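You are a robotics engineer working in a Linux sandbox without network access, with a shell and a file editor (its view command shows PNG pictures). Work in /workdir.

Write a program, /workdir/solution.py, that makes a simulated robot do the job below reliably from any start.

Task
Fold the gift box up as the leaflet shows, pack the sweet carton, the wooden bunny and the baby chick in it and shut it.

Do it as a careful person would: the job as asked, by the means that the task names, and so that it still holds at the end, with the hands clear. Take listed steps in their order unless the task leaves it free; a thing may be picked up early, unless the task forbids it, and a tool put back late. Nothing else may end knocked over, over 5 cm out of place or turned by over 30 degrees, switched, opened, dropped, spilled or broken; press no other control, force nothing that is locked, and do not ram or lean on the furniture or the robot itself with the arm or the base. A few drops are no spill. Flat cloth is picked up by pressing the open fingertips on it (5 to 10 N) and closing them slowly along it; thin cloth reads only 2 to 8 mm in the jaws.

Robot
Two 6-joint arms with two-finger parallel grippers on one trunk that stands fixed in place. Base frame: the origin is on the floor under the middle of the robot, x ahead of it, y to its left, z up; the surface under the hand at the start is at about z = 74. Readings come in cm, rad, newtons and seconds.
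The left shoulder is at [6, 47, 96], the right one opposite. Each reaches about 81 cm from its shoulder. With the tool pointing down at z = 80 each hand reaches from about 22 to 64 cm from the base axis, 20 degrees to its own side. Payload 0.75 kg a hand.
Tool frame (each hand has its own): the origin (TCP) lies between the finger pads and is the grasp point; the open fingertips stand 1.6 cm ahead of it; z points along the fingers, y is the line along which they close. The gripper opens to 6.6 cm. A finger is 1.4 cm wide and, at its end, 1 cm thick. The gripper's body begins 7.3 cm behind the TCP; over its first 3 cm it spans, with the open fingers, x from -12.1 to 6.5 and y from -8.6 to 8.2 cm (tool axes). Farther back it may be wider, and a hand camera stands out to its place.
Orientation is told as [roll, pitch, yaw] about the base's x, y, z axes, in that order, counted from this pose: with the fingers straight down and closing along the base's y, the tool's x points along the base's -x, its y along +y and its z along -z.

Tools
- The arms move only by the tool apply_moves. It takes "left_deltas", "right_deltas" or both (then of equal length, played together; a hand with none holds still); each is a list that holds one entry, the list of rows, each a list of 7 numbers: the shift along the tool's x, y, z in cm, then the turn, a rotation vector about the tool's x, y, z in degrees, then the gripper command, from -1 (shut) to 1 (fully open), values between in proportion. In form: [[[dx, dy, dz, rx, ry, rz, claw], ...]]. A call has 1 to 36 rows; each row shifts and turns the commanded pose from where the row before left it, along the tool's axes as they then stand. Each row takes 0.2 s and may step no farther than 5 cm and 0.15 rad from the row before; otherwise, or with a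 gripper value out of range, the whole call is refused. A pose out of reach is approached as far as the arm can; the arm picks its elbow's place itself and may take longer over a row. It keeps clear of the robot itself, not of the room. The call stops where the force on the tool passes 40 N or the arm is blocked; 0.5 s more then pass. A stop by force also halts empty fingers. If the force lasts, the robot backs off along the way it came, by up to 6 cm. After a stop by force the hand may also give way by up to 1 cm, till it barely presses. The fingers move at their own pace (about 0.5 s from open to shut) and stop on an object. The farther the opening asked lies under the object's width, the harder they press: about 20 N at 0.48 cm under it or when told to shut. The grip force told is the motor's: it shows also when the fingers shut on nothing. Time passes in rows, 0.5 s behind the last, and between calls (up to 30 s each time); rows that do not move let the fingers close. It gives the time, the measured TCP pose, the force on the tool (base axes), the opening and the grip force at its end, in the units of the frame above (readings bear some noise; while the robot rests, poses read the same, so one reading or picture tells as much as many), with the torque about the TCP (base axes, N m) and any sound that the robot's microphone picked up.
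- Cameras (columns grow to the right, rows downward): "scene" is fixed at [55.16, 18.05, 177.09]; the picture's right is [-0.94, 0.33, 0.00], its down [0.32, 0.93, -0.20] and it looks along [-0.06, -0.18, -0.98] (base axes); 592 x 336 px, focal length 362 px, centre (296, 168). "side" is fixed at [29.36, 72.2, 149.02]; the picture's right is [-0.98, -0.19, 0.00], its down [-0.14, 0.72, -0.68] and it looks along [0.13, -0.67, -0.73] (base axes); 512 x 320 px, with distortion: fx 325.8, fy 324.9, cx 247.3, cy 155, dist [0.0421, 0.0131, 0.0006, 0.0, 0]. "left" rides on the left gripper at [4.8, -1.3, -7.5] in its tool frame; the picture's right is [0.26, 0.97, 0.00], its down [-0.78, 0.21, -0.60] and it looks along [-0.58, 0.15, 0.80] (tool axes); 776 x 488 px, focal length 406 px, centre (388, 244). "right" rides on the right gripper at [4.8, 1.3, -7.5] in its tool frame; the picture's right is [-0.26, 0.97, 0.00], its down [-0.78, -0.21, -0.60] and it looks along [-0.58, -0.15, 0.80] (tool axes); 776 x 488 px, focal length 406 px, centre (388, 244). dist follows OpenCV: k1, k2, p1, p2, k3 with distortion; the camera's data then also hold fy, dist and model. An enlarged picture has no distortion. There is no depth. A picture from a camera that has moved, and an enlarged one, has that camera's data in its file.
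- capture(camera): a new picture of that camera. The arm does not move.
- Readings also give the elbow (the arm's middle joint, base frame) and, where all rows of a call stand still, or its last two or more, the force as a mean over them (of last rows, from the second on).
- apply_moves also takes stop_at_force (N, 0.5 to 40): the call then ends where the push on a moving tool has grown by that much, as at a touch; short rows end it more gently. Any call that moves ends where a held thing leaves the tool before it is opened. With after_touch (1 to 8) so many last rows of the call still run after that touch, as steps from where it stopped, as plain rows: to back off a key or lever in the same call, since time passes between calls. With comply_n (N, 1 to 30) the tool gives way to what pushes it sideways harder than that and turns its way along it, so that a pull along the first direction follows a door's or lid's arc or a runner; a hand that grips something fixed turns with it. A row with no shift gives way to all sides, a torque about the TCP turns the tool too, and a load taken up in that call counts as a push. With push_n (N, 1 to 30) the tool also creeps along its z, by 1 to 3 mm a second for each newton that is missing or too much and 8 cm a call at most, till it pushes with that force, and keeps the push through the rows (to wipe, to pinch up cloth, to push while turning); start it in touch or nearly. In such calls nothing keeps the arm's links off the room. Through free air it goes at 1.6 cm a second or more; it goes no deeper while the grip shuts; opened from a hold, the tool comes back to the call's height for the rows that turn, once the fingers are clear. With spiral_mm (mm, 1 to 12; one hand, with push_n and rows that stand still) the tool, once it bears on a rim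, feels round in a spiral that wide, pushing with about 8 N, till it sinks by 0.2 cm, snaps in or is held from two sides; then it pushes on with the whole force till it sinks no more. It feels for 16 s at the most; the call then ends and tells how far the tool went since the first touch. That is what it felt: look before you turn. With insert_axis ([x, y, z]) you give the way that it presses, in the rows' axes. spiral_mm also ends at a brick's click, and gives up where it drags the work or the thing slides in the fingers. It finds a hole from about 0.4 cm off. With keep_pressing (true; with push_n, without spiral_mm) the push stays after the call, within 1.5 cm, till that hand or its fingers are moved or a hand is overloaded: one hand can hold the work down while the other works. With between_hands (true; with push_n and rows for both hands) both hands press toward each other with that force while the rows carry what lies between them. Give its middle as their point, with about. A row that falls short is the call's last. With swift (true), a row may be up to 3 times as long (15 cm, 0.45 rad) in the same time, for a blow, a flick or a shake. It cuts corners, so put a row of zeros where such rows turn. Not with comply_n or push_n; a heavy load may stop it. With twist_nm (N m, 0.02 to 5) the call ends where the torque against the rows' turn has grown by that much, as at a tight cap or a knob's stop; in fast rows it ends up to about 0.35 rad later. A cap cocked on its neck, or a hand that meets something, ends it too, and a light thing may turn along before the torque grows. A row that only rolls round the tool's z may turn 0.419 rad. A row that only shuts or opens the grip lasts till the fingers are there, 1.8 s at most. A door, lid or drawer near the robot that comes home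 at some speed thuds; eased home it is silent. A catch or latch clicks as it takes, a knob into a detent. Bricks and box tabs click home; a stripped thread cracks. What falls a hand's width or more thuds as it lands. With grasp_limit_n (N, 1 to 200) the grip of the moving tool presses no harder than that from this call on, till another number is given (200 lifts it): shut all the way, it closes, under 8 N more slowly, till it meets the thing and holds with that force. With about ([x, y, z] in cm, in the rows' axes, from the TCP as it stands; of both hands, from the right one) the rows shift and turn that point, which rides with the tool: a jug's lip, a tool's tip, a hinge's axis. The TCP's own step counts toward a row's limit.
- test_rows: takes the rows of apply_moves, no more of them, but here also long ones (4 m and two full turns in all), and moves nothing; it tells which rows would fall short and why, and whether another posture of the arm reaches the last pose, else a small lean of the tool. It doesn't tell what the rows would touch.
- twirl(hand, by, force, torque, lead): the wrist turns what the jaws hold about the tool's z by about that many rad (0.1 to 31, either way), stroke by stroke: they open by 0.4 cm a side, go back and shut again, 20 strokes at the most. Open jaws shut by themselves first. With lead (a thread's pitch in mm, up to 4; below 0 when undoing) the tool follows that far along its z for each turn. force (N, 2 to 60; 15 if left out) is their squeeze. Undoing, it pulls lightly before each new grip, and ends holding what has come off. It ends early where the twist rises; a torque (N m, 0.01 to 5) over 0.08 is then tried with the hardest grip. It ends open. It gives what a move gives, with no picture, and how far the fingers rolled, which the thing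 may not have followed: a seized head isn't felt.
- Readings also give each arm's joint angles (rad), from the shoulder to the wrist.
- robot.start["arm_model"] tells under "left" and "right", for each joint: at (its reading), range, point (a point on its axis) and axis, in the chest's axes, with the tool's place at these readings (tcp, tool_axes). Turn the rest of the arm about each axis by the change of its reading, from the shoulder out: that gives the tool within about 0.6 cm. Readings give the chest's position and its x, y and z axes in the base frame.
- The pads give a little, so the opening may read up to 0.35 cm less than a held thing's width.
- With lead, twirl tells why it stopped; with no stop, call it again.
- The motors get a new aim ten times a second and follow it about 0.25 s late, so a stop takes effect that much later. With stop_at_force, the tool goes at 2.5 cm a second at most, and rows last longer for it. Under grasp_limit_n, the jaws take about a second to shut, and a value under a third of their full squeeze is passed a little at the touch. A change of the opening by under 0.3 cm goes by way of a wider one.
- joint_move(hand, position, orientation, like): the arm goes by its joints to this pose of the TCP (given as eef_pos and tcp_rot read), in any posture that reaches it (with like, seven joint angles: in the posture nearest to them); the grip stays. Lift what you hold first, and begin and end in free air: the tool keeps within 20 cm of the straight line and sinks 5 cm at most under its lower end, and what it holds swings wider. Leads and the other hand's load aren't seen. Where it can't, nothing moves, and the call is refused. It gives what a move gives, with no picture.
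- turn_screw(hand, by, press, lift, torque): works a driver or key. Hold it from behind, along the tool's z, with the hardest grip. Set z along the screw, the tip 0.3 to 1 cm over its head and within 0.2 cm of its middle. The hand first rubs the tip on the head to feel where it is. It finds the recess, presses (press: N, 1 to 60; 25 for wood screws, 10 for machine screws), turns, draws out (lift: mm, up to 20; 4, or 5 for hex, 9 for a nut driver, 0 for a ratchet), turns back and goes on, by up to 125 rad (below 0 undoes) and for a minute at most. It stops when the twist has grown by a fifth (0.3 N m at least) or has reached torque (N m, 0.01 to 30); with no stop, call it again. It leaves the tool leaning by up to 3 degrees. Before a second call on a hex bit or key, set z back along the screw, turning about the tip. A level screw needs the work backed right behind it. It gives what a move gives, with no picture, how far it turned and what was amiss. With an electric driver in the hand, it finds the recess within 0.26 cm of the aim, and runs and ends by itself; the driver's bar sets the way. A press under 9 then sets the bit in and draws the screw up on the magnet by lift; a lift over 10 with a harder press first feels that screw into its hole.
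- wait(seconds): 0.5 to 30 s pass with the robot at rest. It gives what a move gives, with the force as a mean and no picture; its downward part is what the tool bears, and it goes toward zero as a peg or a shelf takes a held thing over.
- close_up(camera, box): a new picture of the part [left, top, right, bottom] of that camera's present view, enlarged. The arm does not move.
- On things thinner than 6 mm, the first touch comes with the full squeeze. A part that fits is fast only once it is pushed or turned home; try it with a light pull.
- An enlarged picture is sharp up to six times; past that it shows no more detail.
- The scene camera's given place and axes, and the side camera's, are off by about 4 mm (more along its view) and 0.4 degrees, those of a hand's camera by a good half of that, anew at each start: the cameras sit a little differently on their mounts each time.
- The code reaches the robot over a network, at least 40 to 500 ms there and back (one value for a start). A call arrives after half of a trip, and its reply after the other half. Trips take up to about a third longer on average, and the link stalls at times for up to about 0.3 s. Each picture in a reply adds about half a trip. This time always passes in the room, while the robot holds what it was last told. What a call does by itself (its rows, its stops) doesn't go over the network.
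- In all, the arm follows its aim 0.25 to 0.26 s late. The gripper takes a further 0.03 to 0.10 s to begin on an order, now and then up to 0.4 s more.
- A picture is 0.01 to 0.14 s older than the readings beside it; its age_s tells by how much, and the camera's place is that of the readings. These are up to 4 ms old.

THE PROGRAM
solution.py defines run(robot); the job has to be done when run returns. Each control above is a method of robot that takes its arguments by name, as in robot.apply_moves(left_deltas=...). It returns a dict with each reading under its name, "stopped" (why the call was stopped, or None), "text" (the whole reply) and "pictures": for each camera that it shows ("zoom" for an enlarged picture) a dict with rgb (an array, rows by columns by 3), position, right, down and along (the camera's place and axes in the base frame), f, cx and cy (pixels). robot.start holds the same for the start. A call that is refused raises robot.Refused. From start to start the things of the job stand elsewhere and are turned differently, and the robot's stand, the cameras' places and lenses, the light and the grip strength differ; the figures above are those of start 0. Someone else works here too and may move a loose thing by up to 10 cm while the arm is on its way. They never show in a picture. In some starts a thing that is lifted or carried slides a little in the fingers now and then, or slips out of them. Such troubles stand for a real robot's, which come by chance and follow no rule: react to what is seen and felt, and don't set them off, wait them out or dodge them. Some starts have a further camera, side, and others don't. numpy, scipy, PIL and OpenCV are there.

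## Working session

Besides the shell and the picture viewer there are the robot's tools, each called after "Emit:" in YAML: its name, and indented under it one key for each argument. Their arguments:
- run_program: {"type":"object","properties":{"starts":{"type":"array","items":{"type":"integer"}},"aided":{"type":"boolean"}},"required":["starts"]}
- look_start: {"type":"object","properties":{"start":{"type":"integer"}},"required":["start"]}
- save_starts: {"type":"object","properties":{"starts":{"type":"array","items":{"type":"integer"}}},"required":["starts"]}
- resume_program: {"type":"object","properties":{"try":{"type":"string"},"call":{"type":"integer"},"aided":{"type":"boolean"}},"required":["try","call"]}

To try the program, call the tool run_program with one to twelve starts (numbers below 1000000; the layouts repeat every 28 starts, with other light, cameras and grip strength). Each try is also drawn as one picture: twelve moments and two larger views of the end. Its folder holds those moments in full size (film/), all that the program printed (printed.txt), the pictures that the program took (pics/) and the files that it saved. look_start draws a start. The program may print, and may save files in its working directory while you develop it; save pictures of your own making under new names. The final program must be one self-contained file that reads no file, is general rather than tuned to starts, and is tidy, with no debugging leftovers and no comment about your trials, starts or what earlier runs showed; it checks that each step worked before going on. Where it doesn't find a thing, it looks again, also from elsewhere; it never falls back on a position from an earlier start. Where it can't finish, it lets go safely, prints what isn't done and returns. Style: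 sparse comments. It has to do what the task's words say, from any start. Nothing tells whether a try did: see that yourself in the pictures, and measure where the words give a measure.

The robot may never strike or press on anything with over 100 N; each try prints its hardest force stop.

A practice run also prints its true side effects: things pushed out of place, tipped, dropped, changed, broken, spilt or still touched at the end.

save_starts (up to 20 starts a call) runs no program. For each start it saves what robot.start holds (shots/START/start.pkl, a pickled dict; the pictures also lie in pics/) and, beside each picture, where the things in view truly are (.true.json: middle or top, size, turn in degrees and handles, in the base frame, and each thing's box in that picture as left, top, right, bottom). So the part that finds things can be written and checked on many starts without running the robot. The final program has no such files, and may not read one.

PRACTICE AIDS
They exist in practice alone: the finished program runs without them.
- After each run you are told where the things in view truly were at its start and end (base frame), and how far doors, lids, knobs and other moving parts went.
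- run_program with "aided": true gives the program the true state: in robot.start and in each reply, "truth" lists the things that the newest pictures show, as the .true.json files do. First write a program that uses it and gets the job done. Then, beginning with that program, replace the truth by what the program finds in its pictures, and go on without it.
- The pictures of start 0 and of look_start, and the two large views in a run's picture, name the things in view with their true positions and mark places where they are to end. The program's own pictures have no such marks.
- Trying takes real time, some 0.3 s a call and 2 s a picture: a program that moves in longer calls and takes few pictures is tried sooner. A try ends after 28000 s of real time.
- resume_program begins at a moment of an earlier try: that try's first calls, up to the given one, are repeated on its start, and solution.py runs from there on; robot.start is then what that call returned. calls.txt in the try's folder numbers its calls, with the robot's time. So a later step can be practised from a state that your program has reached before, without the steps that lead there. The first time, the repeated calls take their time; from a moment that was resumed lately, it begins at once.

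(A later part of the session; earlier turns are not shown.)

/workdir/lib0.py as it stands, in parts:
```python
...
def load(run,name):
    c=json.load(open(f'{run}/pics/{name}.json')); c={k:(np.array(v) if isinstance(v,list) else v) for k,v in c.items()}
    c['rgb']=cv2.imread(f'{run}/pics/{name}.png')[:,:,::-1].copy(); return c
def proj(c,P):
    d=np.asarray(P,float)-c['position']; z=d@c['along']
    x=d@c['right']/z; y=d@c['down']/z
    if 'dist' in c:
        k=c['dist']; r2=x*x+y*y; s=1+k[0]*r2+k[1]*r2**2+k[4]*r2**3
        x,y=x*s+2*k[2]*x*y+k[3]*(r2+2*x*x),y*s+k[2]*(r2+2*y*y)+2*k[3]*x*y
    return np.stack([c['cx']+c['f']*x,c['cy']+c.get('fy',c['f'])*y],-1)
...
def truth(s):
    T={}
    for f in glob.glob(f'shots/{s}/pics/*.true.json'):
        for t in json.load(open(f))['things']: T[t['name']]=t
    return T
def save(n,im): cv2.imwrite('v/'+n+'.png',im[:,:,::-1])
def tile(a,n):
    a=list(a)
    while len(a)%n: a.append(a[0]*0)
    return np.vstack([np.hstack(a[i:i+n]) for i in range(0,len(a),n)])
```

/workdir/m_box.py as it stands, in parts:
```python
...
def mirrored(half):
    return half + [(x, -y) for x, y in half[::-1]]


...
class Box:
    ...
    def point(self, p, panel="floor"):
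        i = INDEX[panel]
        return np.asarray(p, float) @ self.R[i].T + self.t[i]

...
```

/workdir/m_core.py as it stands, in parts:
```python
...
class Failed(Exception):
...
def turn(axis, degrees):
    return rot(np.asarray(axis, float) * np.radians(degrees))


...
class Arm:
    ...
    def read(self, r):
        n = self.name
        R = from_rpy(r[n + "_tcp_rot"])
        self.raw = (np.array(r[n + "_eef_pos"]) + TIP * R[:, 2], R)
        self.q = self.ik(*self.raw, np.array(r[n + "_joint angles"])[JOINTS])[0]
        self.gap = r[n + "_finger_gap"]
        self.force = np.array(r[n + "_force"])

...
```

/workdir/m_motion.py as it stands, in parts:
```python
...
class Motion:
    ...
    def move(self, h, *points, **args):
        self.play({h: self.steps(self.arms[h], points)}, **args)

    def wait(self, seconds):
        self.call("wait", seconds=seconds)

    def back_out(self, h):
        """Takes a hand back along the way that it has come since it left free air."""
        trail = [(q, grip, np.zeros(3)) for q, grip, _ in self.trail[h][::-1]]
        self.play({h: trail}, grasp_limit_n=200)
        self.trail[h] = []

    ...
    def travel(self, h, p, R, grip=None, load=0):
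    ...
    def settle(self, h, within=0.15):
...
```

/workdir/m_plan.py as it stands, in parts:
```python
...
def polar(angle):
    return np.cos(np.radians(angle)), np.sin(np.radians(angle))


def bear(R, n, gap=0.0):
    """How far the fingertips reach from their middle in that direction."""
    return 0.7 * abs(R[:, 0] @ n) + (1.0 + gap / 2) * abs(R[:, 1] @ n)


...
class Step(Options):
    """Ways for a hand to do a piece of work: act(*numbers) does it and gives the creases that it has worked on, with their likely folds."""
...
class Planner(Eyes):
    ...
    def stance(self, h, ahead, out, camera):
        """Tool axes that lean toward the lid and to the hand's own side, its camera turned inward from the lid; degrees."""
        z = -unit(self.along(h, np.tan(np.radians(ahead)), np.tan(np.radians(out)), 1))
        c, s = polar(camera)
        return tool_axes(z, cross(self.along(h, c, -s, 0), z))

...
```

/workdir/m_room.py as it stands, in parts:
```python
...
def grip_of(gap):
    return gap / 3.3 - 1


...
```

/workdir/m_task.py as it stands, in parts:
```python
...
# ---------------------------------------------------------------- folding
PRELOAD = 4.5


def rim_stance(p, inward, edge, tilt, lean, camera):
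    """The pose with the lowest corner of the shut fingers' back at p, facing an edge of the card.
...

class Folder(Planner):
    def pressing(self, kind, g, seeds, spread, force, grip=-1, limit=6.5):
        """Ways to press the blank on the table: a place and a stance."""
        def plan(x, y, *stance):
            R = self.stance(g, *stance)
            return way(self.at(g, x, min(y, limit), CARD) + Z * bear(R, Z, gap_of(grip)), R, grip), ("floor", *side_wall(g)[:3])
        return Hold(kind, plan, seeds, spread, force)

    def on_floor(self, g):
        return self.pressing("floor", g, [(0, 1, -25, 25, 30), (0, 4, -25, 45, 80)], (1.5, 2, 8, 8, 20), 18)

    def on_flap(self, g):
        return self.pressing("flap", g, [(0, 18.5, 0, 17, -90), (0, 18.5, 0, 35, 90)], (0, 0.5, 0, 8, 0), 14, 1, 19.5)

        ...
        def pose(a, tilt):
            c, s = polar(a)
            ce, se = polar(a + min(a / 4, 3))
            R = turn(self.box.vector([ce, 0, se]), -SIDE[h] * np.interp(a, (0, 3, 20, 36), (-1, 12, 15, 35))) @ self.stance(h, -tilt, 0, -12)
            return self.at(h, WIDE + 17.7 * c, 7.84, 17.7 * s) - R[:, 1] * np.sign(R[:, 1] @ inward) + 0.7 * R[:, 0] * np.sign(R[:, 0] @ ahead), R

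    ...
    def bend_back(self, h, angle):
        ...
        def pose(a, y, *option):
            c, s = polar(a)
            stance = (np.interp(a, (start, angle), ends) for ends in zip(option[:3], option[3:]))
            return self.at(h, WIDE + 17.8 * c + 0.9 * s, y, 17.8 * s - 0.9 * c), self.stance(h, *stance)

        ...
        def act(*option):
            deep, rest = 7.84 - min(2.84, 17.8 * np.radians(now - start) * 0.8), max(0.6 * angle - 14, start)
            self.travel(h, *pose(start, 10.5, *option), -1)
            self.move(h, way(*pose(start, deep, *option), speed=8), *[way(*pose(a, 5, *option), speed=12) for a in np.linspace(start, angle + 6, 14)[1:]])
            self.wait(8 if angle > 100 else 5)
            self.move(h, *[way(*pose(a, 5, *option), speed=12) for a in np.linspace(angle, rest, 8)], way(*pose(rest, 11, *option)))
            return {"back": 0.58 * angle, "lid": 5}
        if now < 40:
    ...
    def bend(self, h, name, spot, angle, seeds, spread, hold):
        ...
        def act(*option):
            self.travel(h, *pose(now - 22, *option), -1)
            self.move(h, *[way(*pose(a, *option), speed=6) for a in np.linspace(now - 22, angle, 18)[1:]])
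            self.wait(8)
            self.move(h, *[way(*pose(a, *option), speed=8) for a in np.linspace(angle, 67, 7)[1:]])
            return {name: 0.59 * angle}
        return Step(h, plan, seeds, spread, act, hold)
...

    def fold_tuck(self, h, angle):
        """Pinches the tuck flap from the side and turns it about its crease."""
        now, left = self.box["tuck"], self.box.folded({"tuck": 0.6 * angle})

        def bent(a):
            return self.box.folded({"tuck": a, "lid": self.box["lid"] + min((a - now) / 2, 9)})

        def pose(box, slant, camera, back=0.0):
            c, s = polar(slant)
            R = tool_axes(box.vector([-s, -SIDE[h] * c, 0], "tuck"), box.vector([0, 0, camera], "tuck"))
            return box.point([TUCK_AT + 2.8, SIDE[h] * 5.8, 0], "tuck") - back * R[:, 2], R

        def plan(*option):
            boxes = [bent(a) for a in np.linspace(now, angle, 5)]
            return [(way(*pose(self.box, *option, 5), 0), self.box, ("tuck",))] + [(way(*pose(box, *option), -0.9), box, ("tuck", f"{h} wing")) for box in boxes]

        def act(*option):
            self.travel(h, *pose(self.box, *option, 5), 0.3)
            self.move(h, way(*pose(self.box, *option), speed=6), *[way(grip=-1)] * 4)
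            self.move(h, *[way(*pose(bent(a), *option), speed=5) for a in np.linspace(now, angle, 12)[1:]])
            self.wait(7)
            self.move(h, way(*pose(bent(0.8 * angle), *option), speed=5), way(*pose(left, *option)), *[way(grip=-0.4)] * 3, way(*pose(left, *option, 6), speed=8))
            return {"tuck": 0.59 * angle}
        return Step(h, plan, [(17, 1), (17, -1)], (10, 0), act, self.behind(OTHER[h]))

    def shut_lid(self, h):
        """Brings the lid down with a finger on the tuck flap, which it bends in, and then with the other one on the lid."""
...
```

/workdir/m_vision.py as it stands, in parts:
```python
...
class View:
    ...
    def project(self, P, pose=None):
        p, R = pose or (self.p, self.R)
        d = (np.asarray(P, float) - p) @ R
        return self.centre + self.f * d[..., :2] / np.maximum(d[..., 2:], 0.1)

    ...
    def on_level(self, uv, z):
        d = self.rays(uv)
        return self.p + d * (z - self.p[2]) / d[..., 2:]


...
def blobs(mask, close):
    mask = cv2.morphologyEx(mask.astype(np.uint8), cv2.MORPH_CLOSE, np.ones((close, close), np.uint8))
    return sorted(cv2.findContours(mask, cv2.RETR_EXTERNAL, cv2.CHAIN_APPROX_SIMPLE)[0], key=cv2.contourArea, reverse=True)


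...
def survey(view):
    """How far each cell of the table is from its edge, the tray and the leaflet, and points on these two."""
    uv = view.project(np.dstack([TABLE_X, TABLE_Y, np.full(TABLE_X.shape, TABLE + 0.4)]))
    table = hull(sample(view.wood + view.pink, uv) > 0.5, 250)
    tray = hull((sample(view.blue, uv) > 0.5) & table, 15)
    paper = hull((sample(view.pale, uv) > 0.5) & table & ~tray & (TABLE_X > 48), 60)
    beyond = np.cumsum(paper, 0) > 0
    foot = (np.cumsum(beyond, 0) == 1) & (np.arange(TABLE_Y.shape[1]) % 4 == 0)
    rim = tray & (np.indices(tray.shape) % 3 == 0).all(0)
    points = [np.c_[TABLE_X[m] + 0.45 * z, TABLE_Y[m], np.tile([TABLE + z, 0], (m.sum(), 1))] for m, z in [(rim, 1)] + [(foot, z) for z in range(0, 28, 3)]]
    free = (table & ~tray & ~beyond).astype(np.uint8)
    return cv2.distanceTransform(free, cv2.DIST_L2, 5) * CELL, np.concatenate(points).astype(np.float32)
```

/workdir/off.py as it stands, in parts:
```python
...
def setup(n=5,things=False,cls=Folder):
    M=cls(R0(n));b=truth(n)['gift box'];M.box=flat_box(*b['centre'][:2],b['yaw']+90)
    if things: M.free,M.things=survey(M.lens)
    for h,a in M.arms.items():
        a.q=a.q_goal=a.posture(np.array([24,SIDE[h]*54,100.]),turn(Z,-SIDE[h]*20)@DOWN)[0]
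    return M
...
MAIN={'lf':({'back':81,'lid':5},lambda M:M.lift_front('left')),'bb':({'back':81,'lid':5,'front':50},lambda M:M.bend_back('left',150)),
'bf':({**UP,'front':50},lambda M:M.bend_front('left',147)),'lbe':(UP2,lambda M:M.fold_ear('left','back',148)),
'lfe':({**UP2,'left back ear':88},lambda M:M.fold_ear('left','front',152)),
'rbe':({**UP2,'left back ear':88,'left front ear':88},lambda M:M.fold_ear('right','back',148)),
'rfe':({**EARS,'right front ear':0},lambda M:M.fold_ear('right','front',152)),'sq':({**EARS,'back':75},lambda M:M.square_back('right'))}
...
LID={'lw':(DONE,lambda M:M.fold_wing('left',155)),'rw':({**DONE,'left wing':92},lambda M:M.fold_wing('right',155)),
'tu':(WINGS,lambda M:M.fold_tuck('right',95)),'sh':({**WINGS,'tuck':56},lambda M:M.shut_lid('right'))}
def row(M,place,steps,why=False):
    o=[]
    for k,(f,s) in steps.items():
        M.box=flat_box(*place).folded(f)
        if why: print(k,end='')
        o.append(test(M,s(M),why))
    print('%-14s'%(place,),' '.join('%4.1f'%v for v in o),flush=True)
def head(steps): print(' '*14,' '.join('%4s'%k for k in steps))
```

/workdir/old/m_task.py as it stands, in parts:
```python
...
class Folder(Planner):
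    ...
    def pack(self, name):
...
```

```bash
cd /workdir && cat > g2.py <<'E'
from off import *
M=setup()
P=[(x,y,w) for x in(36,40.5,43.5) for y in(7,10,14,18) for w in(-15,0,15)]
if sys.argv[1]=='0': head(MAIN)
for p in P[int(sys.argv[1])::2]: row(M,p,MAIN)
E
time (python g2.py 0 > /tmp/a0 & python g2.py 1 > /tmp/a1; wait); cat /tmp/a0 /tmp/a1 | sort -t, -k1,1 -k2,2n -k3,3n
```

```text
                 lf   bb   bf  lbe  lfe  rbe  rfe   sq  rli  rra  rro  rcl  lli  lra  lro  lcl
(36, 7, -15)   -1.0  1.3 -0.2  0.8  1.0  0.3  1.0  0.3  1.1  1.1  1.2  1.3  1.5  1.0  0.6  1.3
(36, 7, 0)     -0.9  1.8 -0.3  0.8  1.1  0.8  0.9  1.0  2.2  1.8  1.2  1.3  2.0  0.8  0.9  1.3
(36, 7, 15)    -1.2  1.3 -0.1  0.4  1.0  0.7  0.9  1.1  1.0  0.8  0.8  1.2  1.1  0.9  0.9  1.3
(36, 10, -15)  -1.0  1.3 -0.2  0.8  0.9  0.3  1.0  0.3  0.8  1.2  1.2  1.3  1.1  0.9  0.7  1.1
(36, 10, 0)    -0.9  1.8 -0.3  0.8  0.8  0.8  0.9  1.0  2.2  2.2  1.2  1.3  2.0  0.8  0.9  1.3
(36, 10, 15)   -1.2  1.8 -0.1  0.4  1.0  0.6  1.0  1.0  1.2  1.0  1.0  1.0  1.3  0.9  0.8  1.3
(36, 14, -15)  -1.0  1.3 -0.1  0.8  0.9  0.3  0.9 -0.5  1.1  1.3 -0.0  1.0  1.0  0.9  0.7  0.8
(36, 14, 0)    -0.9  1.8 -0.3  0.8  0.8  0.8  0.9  0.4  2.2  2.2  0.8  1.3  1.3  0.6  0.7  1.3
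(36, 14, 15)   -0.9  1.8 -0.1  0.3  1.0  0.3  0.8  0.4  1.2  1.2  1.1  1.2  1.0  0.7  0.3  1.0
(36, 18, -15)  -0.9  1.0  0.2  0.8  0.9  0.5  0.8 -3.8  1.7  0.8 -3.7 -0.4  0.5  0.4  0.4  0.7
(36, 18, 0)    -1.0  1.8 -0.3  0.8  0.8  0.9  0.7 -0.9  2.0  1.3 -0.7  0.8  0.6  0.6  0.5  0.7
(36, 18, 15)   -1.0  1.3 -0.2  0.3  0.9 -0.1  0.6 -0.7  1.0  1.2  0.1  0.9  0.2  0.2  0.2  0.3
(40.5, 7, -15)  1.0  1.3  0.8  0.8  1.1  0.8  0.9  1.0  1.5  0.9  1.2  1.3  2.0  1.2  0.9  1.6
(40.5, 7, 0)    0.6  1.8  0.5  0.8  1.0  0.8  0.9  1.0  2.2  2.2  1.2  1.3  2.0  0.9  1.0  1.3
(40.5, 7, 15)   0.0  1.8  0.3  0.8  1.0  0.3  0.9  0.9  0.9  0.9  0.9  0.9  1.9  1.2  0.8  1.3
(40.5, 10, -15)  1.0  1.3  0.7  0.8  0.9  0.8  1.0  0.6  1.6  0.8  0.8  1.3  1.7  1.2  0.9  1.6
(40.5, 10, 0)   0.6  1.8  0.5  0.8  1.0  0.8  0.9  0.9  2.2  2.2  1.2  1.3  1.6  0.8  0.8  1.3
(40.5, 10, 15) -0.0  1.6  0.3  0.7  1.0  0.1  0.9  0.8  1.1  1.1  1.1  1.1  1.3  1.0  0.9  1.3
(40.5, 14, -15)  0.8  1.3  0.7  0.8  0.8  0.7  0.9 -1.0  2.0  0.9 -0.9  0.8  0.9  0.9  0.9  1.0
(40.5, 14, 0)   0.6  1.8  0.5  0.8  0.8  0.8  0.9 -0.4  2.1  1.9  0.2  1.1  0.9  0.9  0.5  1.0
(40.5, 14, 15)  0.2  1.1  0.3  0.7  0.9 -0.1  0.5 -0.1  1.0  1.3  0.7  1.3  0.5  0.5  0.5  0.5
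(40.5, 18, -15) -0.1  1.3  0.7  0.9  0.9  0.7  0.9 -6.4  1.9  0.1 -6.2 -0.2  0.0 -0.0 -0.1  0.2
(40.5, 18, 0)  -0.2  1.8  0.5  0.9  0.9  0.4  0.8 -0.8  1.3  0.7 -1.1  0.6 -0.1 -0.1 -0.1  0.2
(40.5, 18, 15) -0.1  0.5  0.4  0.3  0.3 -0.1  0.2 -0.6  0.4  0.8 -1.0  0.8 -0.4 -0.3 -0.4 -0.3
(43.5, 7, -15)  0.9  0.8  0.9  0.8  0.9  0.8  0.9  1.0  2.1  1.4  1.2  1.3  1.9  1.2  1.0  1.6
(43.5, 7, 0)    0.9  1.8  0.8  0.8  1.0  0.8  0.9  1.0  2.2  2.2  1.2  1.3  1.8  1.2  1.0  1.3
(43.5, 7, 15)   1.0  1.3  0.8  0.8  1.0 -0.1  0.9  1.0  1.5  1.5  1.2  1.3  1.4  0.9  0.9  1.3
(43.5, 10, -15)  1.0  1.1  0.9  0.9  0.8  0.8  0.9  0.1  2.2  1.4  0.3  1.2  1.2  1.1  0.9  1.2
(43.5, 10, 0)   1.0  1.8  0.8  0.8  1.0  0.7  0.9  0.4  2.2  2.2  0.9  1.3  1.1  1.0  0.9  1.1
(43.5, 10, 15)  0.5  1.0  0.9  0.8  1.0 -0.3  0.6  0.3  1.2  1.4  1.1  1.3  0.8  0.9  0.8  0.9
(43.5, 14, -15)  0.7  0.9  0.9  0.9  0.9  0.8  0.9 -0.7  2.2  1.0 -1.0  0.7  0.6  0.6  0.6  0.7
(43.5, 14, 0)   0.5  1.8  0.9  0.8  0.9  0.4  0.8 -0.5  1.6  1.4 -0.2  0.8  0.5  0.5  0.5  0.6
(43.5, 14, 15)  0.0  0.4  0.4  0.6  0.6 -0.2  0.3 -0.5  0.6  0.8  0.3  1.0 -0.2 -0.2 -0.2 -0.1
(43.5, 18, -15) -0.1  1.2  0.9  0.9  0.8  0.5  0.7 -8.3  1.4 -0.7 -7.7  0.4 -0.3 -0.3 -0.3  0.0
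(43.5, 18, 0)  -0.1  1.5  0.9  0.7  0.6  0.1  0.5 -1.6  0.8  0.3 -1.2  0.5 -0.3 -0.1 -0.3  0.0
(43.5, 18, 15)  0.0 -0.3 -0.3 -0.3 -0.4 -0.7 -0.1 -1.0  0.0  0.7 -1.2  0.6 -0.2 -0.1 -0.2 -0.2
real	4m44.723s
user	8m28.860s
sys	0m0.407s
```

```bash
cd /workdir && python - <<'E'
from lib0 import *
import glob
ims=[]
for s in range(28):
    S=pickle.load(open(f'shots/{s}/start.pkl','rb'));T=truth(s)
    c={k:(np.array(v) if isinstance(v,list) else v) for k,v in S['pictures']['right'].items()}
    if 'gift tray' in T:
        uv=proj(c,[*T['gift tray']['centre'][:2],75])
        if 110<uv[0]<666 and 80<uv[1]<400:
            u,v=uv.astype(int);im=cv2.getRectSubPix(c['rgb'],(380,280),(float(u),float(v)));ims.append(im)
print(len(ims));save('a',tile(ims[:8],4))
T=truth(5)
for k in('sweet carton','wooden bunny','baby chick','gift tray'): print(T.get(k))
E
```

```text
10
{'name': 'sweet carton', 'centre': [54.2, -16.2, 75.5], 'size': [6.0, 4.0, 2.2], 'yaw': -12.0, 'tilt': 0, 'foot_top_z': [74.4, 76.6]}
{'name': 'wooden bunny', 'centre': [52.9, -24.3, 75.3], 'size': [3.4, 6.9, 1.8], 'yaw': -102.0, 'tilt': 0, 'foot_top_z': [74.4, 76.2]}
{'name': 'baby chick', 'centre': [50.8, -32.0, 76.1], 'size': [3.4, 3.8, 3.5], 'yaw': -12.0, 'tilt': 0, 'foot_top_z': [74.4, 77.9]}
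{'name': 'gift tray', 'centre': [52.5, -24.0, 74.5], 'size': [13.0, 25.0, 1.0], 'yaw': -12.0, 'tilt': 0, 'foot_top_z': [74.0, 75.0]}
```

View /workdir/v/a.png

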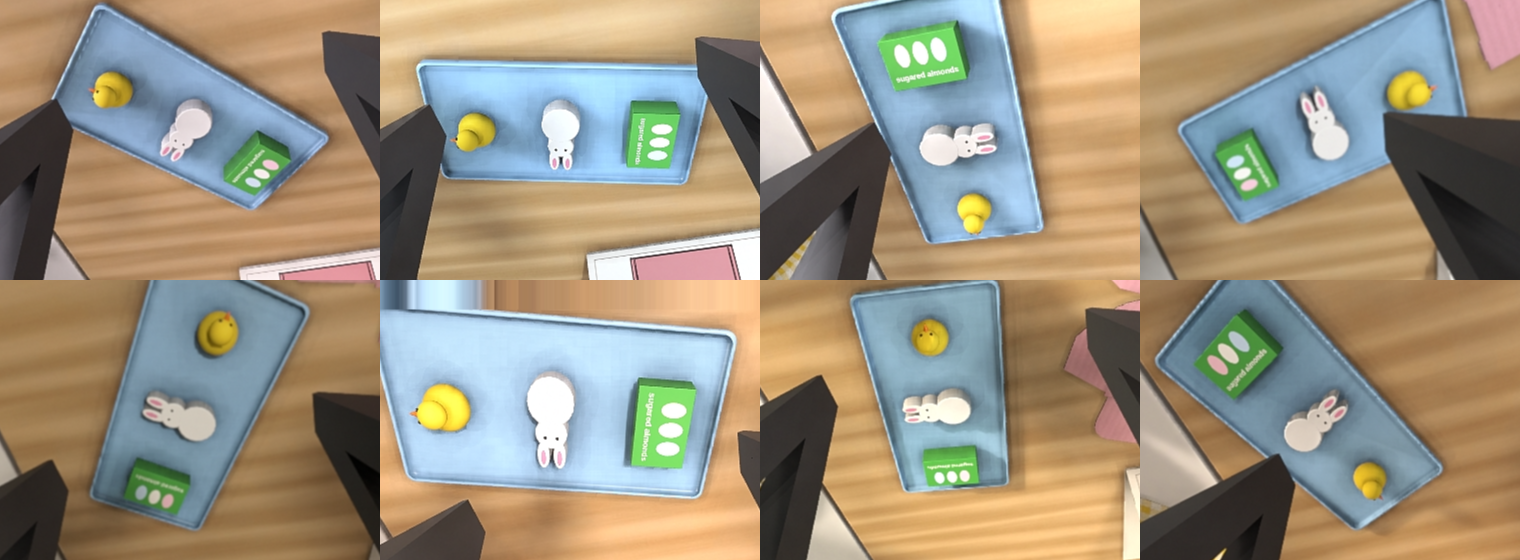

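```bash
cd /workdir && cat >> m_vision.py <<'E'


def prism(outline, height):
    return np.array([(x, y, z) for x, y in outline for z in (0, height)], float)


def disc(x, radius):
    return [(x + radius * np.cos(a), radius * np.sin(a)) for a in np.arange(16) * np.pi / 8]


def ball(x, z, radius, half):
    return np.array([(*p, z + half * np.sin(a)) for a in np.linspace(-1.5, 1.5, 7) for p in disc(x, radius * np.cos(a))])


# each gift as convex parts, with the origin under the point where it is gripped and its width along y
GIFTS = {
    "carton": [prism(mirrored([(3, 2), (-3, 2)]), 2.2)],
    "bunny": [prism(disc(-0.4, 1.7), 1.8), prism(disc(2.1, 1.15), 1.8), prism(mirrored([(2.6, 0.9), (4.3, 1.0), (4.8, 0.55)]), 1.8)],
    "chick": [ball(0, 1.3, 1.7, 1.3), ball(0.65, 2.45, 1.05, 1.05)],
}


class Gift:
    def __init__(self, name, foot, heading):
        self.name, self.foot, self.heading = name, np.array(foot, float), heading
        self.parts = [part @ turn(Z, heading).T + foot for part in GIFTS[name]]
        self.width = 2 * GIFTS[name][0][:, 1].max()

    def cloud(self):
        points = np.concatenate([np.r_[part[::3], (part[::3] + part.mean(0)) / 2] if len(part) > 12 else np.linspace(part, np.roll(part, 2, 0), 4).reshape(-1, 3)
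                                 for part in self.parts])
        return np.c_[points, np.zeros(len(points))].astype(np.float32)

    def shadow(self, view, corner, shape):
        mask = np.zeros(shape, np.uint8)
        for part in self.parts:
            cv2.fillConvexPoly(mask, cv2.convexHull(np.round((view.project(part) - corner - 0.5) * 8).astype(np.int32)), 1, shift=3)
        return mask


def middle_of(mask):
    m = cv2.moments(mask, True)
    return np.array([m["m10"], m["m01"]]) / max(m["m00"], 1) + 0.5


def find_gift(view, name, level):
    """The gift whose outline best matches a patch of its colour, or None. level(p) is the height of what it would stand on there."""
    lr, lb, green = view.lr, view.lb, view.smooth[..., 1]
    colour = {"carton": (lr < -0.15) & (lr + lb < -0.35) & (green > 40),
              "bunny": (lr > -0.09) & (lb > -0.16) & (lr + lb < 0.16) & (green > 95),
              "chick": (lb < -0.65) & (lr > -0.08) & (green > 50)}[name]
    best, half = (0.62, None), np.concatenate(GIFTS[name]).mean(0)[2]
    for outline in blobs(cv2.morphologyEx(colour.astype(np.uint8), cv2.MORPH_OPEN, np.ones((2, 2), np.uint8)), 3)[:40]:
        u, v, w, h = cv2.boundingRect(outline)
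        spot = view.on_level([u + w / 2, v + h / 2], TABLE + half)
        z, scale = level(spot), view.f / np.linalg.norm(spot - view.p)
        if z is None or not (2.5 < max(w, h) / scale < 12 and cv2.contourArea(outline) > 5 * scale ** 2):
            continue
        corner, shape = np.array([u - w // 2, v - h // 2]), (2 * h, 2 * w)
        patch = cv2.fillPoly(np.zeros(shape, np.uint8), [outline - corner], 1)
        target = view.on_level(corner + middle_of(patch), z + half)

        def match(heading):
            gift = Gift(name, target - half * Z, heading)
            for _ in range(2):
                gift = Gift(name, gift.foot + target - view.on_level(corner + middle_of(gift.shadow(view, corner, shape)), z + half), heading)
            mask = gift.shadow(view, corner, shape)
            return (mask & patch).sum() / (mask | patch).sum(), gift
        found = max(map(match, range(0, 360, 15)), key=lambda m: m[0])
        found = max(map(match, found[1].heading + np.arange(-9, 10, 1.5)), key=lambda m: m[0])
        beak = np.argwhere((lr > 0.45) & (lb < -0.6))[:, ::-1] + 0.5 if name == "chick" else []
        beak = [d for d in view.on_level(beak, z + 2.45) - found[1].foot if 1.2 < math.hypot(*d[:2]) < 2.6] if len(beak) else []
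        if len(beak) > 2:
            found = found[0], match(np.degrees(math.atan2(*np.median(beak, 0)[1::-1])))[1]
        best = max(best, found, key=lambda m: m[0])
    return best[1]
E
cat > t_gift.py <<'E'
from lib0 import *
from m_vision import *
import time
N={'carton':('sweet carton',0),'bunny':('wooden bunny',90),'chick':('baby chick',90)}
for s in range(28):
    S=pickle.load(open(f'shots/{s}/start.pkl','rb'));T=truth(s);o=[];t0=time.time()
    for c in('scene','right'):
        v=View(S['pictures'][c]);e=None
        for n,(k,d) in N.items():
            g=find_gift(v,n,lambda p:74.4 if 15<p[0]<66 and -46<p[1]<40 else None)
            if g is None: o.append('%-17s'%'   -');continue
            if k in T:
                t=T[k];c0=g.foot+turn(Z,g.heading)@X*{'carton':0,'bunny':1.35,'chick':.2}[n]
                o.append('%5.1f %5.1f %5.0f'%(*(c0[:2]-t['centre'][:2]),(g.heading-t['yaw']-d+90)%180-90))
            else: o.append('%-17s'%'   ?')
    print('%2d'%s,'|'.join(o),'%.1f'%(time.time()-t0))
E
python t_gift.py
```

```text
 0   0.3   1.3    -0|  0.3   1.1     1|   -             | -1.4   0.3    -4| -1.4   0.4    -0| -1.3   0.9    46 0.4
 1    -             | -0.3  -0.5     1|   -             |  0.5   0.0     1|  0.5  -0.0    -0|   -              0.2
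 2  -0.4  -0.9     1| -0.5  -0.7     2|   -             |  0.2   0.1    -0|   -             |   -              0.2
 3   1.0   0.8    -3|  1.0   0.8     2|   -             |   -             |  0.7   0.7    -2|  0.1   0.9     2 0.2
 4   0.2   0.7     2|  0.4   0.7    -2|   -             | -2.5   0.0     5| -2.2  -0.2     0| -2.3  -0.4    23 0.2
 5   0.2  -0.3    -3|  0.2  -0.4    -3|  0.3   0.2   -24| -0.6  -0.4    -3| -1.0  -0.3    -3| -1.7   0.1     6 0.2
 6   0.4  -0.8     1|  0.5  -0.8    -0| -0.0  -0.9    86|   -             |   -             |   -              0.1
 7  -0.1   0.7    21| -0.7   0.6     4|   -             |  0.1   0.8    -4|  0.2   0.4    -4|  0.1  -0.1   -16 0.1
 8  -0.3   0.3     3| -0.4   0.2     2| -0.7   0.3    58|   -             |  1.0   0.5    -6|   -              0.2
 9   0.2   0.6     1|  0.3   0.5     2|  0.3   1.0   -65| -1.2  -1.0    -2| -1.3  -1.0    -2|   -              0.1
10  -0.9  -0.6     2| -0.7  -0.6     2|   -             |   -             |   -             |   -              0.1
11    -             | -0.0  -0.2     2|   -             |  1.5  -0.4    71|   -             |   -              0.1
12  -0.9  -0.3     0| -0.9  -0.4    -3|   -             |  0.2  -0.6     3|  0.1  -0.4     3| -0.5  -0.1     0 0.2
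13    -             |  1.0   0.8     3|   -             |  1.1  -2.1    -2|  1.2  -2.0    -2|  1.1  -1.8    69 0.2
14  -0.7  -0.3    -0| -0.8  -0.2     4| -0.8   0.2    -5|   -             | -0.6  -0.2     1| -0.4   0.0     3 0.2
15  -0.6  -0.5    -3| -0.8  -0.4     9|   -             |  1.0  -0.6    22|  1.1   0.0     3|  1.1  -0.1     9 0.2
16   0.5   1.2     1|  0.5   1.2    -0|  0.5   1.5    40|  0.1   2.6     1|  0.1   2.8     1| -0.1   2.9   -12 0.2
17  -0.2   0.1     2| -0.3  -0.0    -2|   -             |  0.8   1.9    -1|   -             |   -              0.1
18  -0.3  -0.5     1| -0.3  -0.4     4|   -             |  0.7  -0.9     4|  1.5  -1.0   -11|   -              0.1
19    -             | -0.1  -0.1    -1|   -             | -1.2  -0.4     0| -1.1  -0.5     0| -1.2  -0.8   -79 0.2
20  -1.4  -0.5     3|   -             | -1.9  -0.5   -50|   -             |   -             | -1.0  -0.7     3 0.1
21  -0.3  -0.6     3| -0.3  -0.6     3|   -             | -0.4  -0.7    -2| -0.2  -0.5    -2| -0.1  -0.2    -1 0.2
22  -1.0   1.0     4| -0.9   1.0    -5|   -             | -0.2  -1.0    -4| -0.6  -1.0    -2| -1.1  -0.8     4 0.2
23  -0.7  -0.7     1| -0.6  -0.6    -0| -0.7  -0.3    67|   -             |  0.5   1.3    -0|  0.3   1.7   -62 0.2
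24   1.0  -0.1    -1|  1.0  -0.3     0|  1.2   0.3    65| -1.9  -0.2    -1| -1.5  -0.5     0| -1.3  -0.4     7 0.2
25   0.6   2.5     1|  0.0   1.8    -0|   -             |  0.1  -2.0     2| -0.1  -1.7    -0| -0.6  -1.1    52 0.2
26    -             |  0.3  -0.1    -2|   -             |  1.6  -0.9     2|  2.1  -0.6     4|  2.4  -0.3    -4 0.2
27  -0.5  -1.5    -2| -0.6  -1.1    -2|   -             |  2.3  -2.7     3|  2.2  -2.2     8|  1.9  -1.5    14 0.1
```

```bash
cd /workdir && python - <<'E'
s=open('m_task.py').read()
s=s.replace('''PRELOAD = 4.5
''','''PRELOAD = 4.5
# each gift's way into the box, as y there and height over its final place; the bunny shoves the carton aside to make room
WAYS_IN = {"carton": [(-3.8, 1.5), (-3.8, 0)], "bunny": [(1.3, 1.5), (1.3, 0.3), (-0.45, 0.3), (0, 0.3), (0, 0)], "chick": [(4.5, 1.4), (3.95, 0.2), (3.95, 0)]}
''')
s=s.replace('''class Folder(Planner):
''','''class Folder(Planner):
    def __init__(self, robot):
        super().__init__(robot)
        self.bent = {}

''')
s=s.replace('''            self.wait(8 if angle > 100 else 5)
''','''            self.wait(8 if angle > 100 else 5)
            self.bent["back"] = angle
''')
s=s.replace('''            self.wait(8)
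            self.move(h, *[way(*pose(a, *option), speed=8) for a in np.linspace(angle, 67, 7)[1:]])''','''            self.wait(8)
            self.bent[name] = angle
            self.move(h, *[way(*pose(a, *option), speed=8) for a in np.linspace(angle, 67, 7)[1:]])''')
s=s.replace('''    def fold_tuck(self''','''    def pack(self, h, gift):
        arm, wide = self.arms[h], grip_of(gift.width + 1.5)

        def poses(ahead, out, flip, pick_ahead, pick_out):
            R = turn(Z, gift.heading + flip - self.box.state[2]) @ self.stance(h, ahead + pick_ahead, out + pick_out, 180)
            S = self.stance(h, ahead, out, 180)
            height, x = 0.25 + bear(R, Z, gift.width), 0.5 - 0.6 * polar(flip)[0] * (gift.name == "bunny")
            course = [self.box.point([x, y, 0.1 + max(height, 0.15 + bear(S, Z, gift.width)) + up]) for y, up in WAYS_IN[gift.name]]
            return gift.foot + height * Z, R, [course[0] + 7 * Z] + course, S

        def plan(*option):
            p, R, course, S = poses(*option)
            return [(way(p + up * Z, R, wide), self.box, ()) for up in (0, 8)] + [None] + \\
                   [(way(goal, S, grip_of(gift.width)), self.box, ("floor",)) for goal in (course[0], course[1], course[-1])]

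        def set_down(R, course):
            self.travel(h, course[0], R, load=gift.width)
            self.settle(h)
            self.move(h, way(course[1], speed=8))
            if abs(arm.gap - gift.width) > 1.3 or arm.pose[0][2] > course[1][2] + 0.9:
                raise Failed(f"the {gift.name} did not get down")
            self.move(h, *[way(p, speed=3) for p in course[2:]], way())
            self.carrying = False
            self.move(h, way(grip=grip_of(arm.gap + 0.5)), way(), way(), way(course[-1] + 1.2 * Z, speed=3), way(course[1] + 2 * Z), way(course[0], speed=8), grasp_limit_n=200)

        def act(*option):
            p, R, course, S = poses(*option)
            self.travel(h, p + 5.5 * Z, R, wide)
            self.settle(h)
            self.confirm()
            p = p + self.aim(h, gift)
            self.move(h, way(p + 4 * Z, speed=6), way(p), way(), way(grip=-1), *[way()] * 5, grasp_limit_n=14)
            if abs(arm.gap - gift.width) > 1.3:
                raise Failed(f"the {gift.name} is not in the fingers")
            self.carrying = True
            try:
                self.move(h, way(p + 8 * Z, speed=10))
                set_down(S, course)
            except Failed:
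                if self.carrying and arm.gap > 1.5:
                    self.back_out(h)
                    set_down(R, [p + 8 * Z, p + 1.5 * Z, p])
                raise
            return {}
        seeds = [(-18, 0, flip, 0, 0) for flip in (0, 180) + (90, 270) * (gift.name == "chick")]
        return Step(h, plan, seeds, (2, 0.7, 0, 2, 0.7), act)

    def fold_tuck(self''')
open('m_task.py','w').write(s)
s=open('m_vision.py').read()
s=s.replace("np.tile([TABLE + z, 0], (m.sum(), 1))] for m, z in [(rim, 1)]","np.tile([TABLE + z, m is rim], (m.sum(), 1))] for m, z in [(rim, 1)]")
s=s.replace("(lb < -0.65) & (lr > -0.08)","(lb < -0.58) & (lr > -0.08)")
open('m_vision.py','w').write(s)
E
cat > g3.py <<'E'
from off import *
M=setup()
P=[(x,y,w) for x in(33,36,39,42) for y in(0,4,8,12,16) for w in(0,15)]
if sys.argv[1]=='0': head([*LID,'lTu','lSh','pc','pb','pk','lc','lb','lk'])
S=dict(LID);S['a']=(WINGS,lambda M:M.fold_tuck('left',95));S['b']=({**WINGS,'tuck':56},lambda M:M.shut_lid('left'))
def pk(M,h,n):
    st=M.pack(h,Gift(n,(35,SIDE[h]*25,74.4),M.box.state[2]));st.seeds=st.seeds[:1];return st
for h in('right','left'):
    for n in GIFTS: S[h+n]=({**DONE,'back':84,'lid':4},lambda M,h=h,n=n:pk(M,h,n))
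for p in P[int(sys.argv[1])::2]: row(M,p,S)
E
time (python g3.py 0 > /tmp/a0 & python g3.py 1 > /tmp/a1; wait); cat /tmp/a0 /tmp/a1 | sort -t, -k1,1 -k2,2n -k3,3n
```

```text
                 lw   rw   tu   sh  lTu  lSh   pc   pb   pk   lc   lb   lk
(33, 0, 0)      1.2  1.2  0.7  0.7  0.8  0.8  0.4  0.9  0.0  0.4  0.9  0.0
(33, 0, 15)     0.9  1.2  1.3  1.1  0.2  0.4  0.4  1.0  0.2  0.5  1.0  0.2
(33, 4, 0)      1.2  0.9  0.9  0.9  0.5  0.5  0.4  0.8  0.2  0.4  0.9  0.0
(33, 4, 15)     1.1  1.2  1.1  1.0  0.5  0.4  0.4  1.0  0.2  0.4  0.3  0.0
(33, 8, 0)      1.2  1.2  0.9  1.0 -0.2  0.1  0.3  0.0 -1.9  0.4  0.9  0.0
(33, 8, 15)     0.8  1.2  1.0  1.0  0.2  0.2  0.4  0.3 -0.4 -0.1 -0.4 -0.3
(33, 12, 0)     1.2  1.2  1.1  1.0  0.3  0.3 -0.1 -1.0 -2.8 -1.0 -0.6 -0.7
(33, 12, 15)    1.2  1.2  1.0  0.9  0.3  0.2  0.1 -0.5 -1.9 -0.7 -0.8 -0.8
(33, 16, 0)     1.2  1.2  1.1  0.9  0.5  0.4 -1.8 -4.1 -10.3  0.4  0.7  0.0
(33, 16, 15)    0.9  0.8  1.0  1.0  0.4  0.3 -1.0 -2.2 -3.9  0.2  0.3  0.1
(36, 0, 0)      1.2  1.2  0.4  0.5  0.4  0.4  0.4  1.0  0.0  0.4  1.0  0.0
(36, 0, 15)     1.1  1.2  1.0  0.9  0.4  0.4  0.4  0.8  0.1  0.4  1.0  0.0
(36, 4, 0)      1.2  1.2  0.7  0.8  0.3  0.8  0.4  0.5 -0.0  0.4  1.0  0.0
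(36, 4, 15)     1.0  1.2  1.1  1.1  0.3  0.2  0.4  0.8  0.1  0.4  1.0  0.0
(36, 8, 0)      1.2  1.2  0.9  1.0  0.4  0.3  0.3 -0.2 -0.9  0.4  1.0  0.0
(36, 8, 15)     1.2  1.1  1.1  0.9  0.4  0.2  0.4  0.1 -0.4  0.5  0.8 -0.0
(36, 12, 0)     1.2  0.8  1.0  0.9  0.4  0.5 -0.3 -1.1 -3.9 -1.1 -0.6 -0.7
(36, 12, 15)    1.2  0.9  1.0  1.0  0.4  0.3 -0.1 -0.6 -1.4 -1.0 -0.5 -0.6
(36, 16, 0)     1.2  0.9  0.9  0.9  0.3  0.4 -0.9 -5.1 -11.4  0.4  0.7  0.2
(36, 16, 15)    0.6  0.7  0.5  0.9  0.4  0.4 -0.9 -1.4 -4.6  0.4  0.9  0.0
(39, 0, 0)      1.2  1.2  0.2  0.3  0.3  0.7  0.4  1.0  0.1  0.4  1.0  0.0
(39, 0, 15)     1.1  1.2  1.0  0.9  0.3  0.3  0.4  0.8  0.0  0.1  0.8  0.0
(39, 4, 0)      1.2  1.2  0.4  0.4  0.4  0.3  0.4  0.2 -0.2  0.4  1.0  0.0
(39, 4, 15)     1.2  0.9  1.1  0.9  0.3  0.2  0.4  0.5  0.1  0.4  1.0  0.0
(39, 8, 0)      1.2  1.2  0.6  0.6  0.4  0.4  0.2 -0.4 -0.7  0.4  1.0  0.0
(39, 8, 15)     1.2  0.8  1.1  1.0  0.3  0.3  0.3 -0.1 -1.0  0.4  1.0  0.0
(39, 12, 0)     1.2  1.1  0.8  0.8  0.2  0.4 -1.0 -0.9 -6.0 -0.1 -0.3 -0.1
(39, 12, 15)    0.6  0.7  0.7  1.0  0.0  0.4 -0.3 -1.2 -1.6 -0.3 -0.1 -0.2
(39, 16, 0)     1.2  0.8  0.8  0.9  0.3  0.3 -0.9 -7.1 -13.5 -0.5 -0.7 -0.6
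(39, 16, 15)   -0.1  0.3 -0.9  0.9  0.5  0.4 -0.9 -1.5 -6.2  0.4  0.7  0.2
(42, 0, 0)      1.2  1.2  0.4  0.4  0.4  0.4  0.4  0.7  0.1  0.2  0.7  0.0
(42, 0, 15)     1.2  0.8  0.6  0.6  0.4  0.3  0.4  0.9  0.1 -0.2  0.4  0.0
(42, 4, 0)      1.2  1.2  0.2  0.3  0.4  0.4  0.3 -0.0 -0.9  0.4  1.0  0.0
(42, 4, 15)     1.2  0.8  0.8  0.9  0.2  0.3  0.4  0.3 -0.1  0.5  1.0  0.0
(42, 8, 0)      1.2  1.2  0.1  0.4  0.3  0.4 -0.1 -1.0 -1.0  0.4  1.0  0.0
(42, 8, 15)     0.6  0.6  0.7  1.0  0.4  0.3  0.1 -0.4 -0.9  0.4  1.0  0.0
(42, 12, 0)     1.2  1.2  0.4  0.3  0.5  0.3 -1.0 -1.7 -7.9  0.4  0.7  0.0
(42, 12, 15)   -0.3  0.3 -0.8  0.9  0.3  0.4 -1.0 -1.0 -1.6  0.4  0.5 -0.1
(42, 16, 0)     1.1  1.0  0.4  0.6  0.5  0.3 -1.0 -9.0 -15.5  0.4  0.8  0.0
(42, 16, 15)   -0.1 -0.0 -4.0  0.8  0.3  0.2 -0.9 -2.5 -7.9 -0.4 -0.4 -0.4
real	3m7.393s
user	5m39.294s
sys	0m1.149s
```

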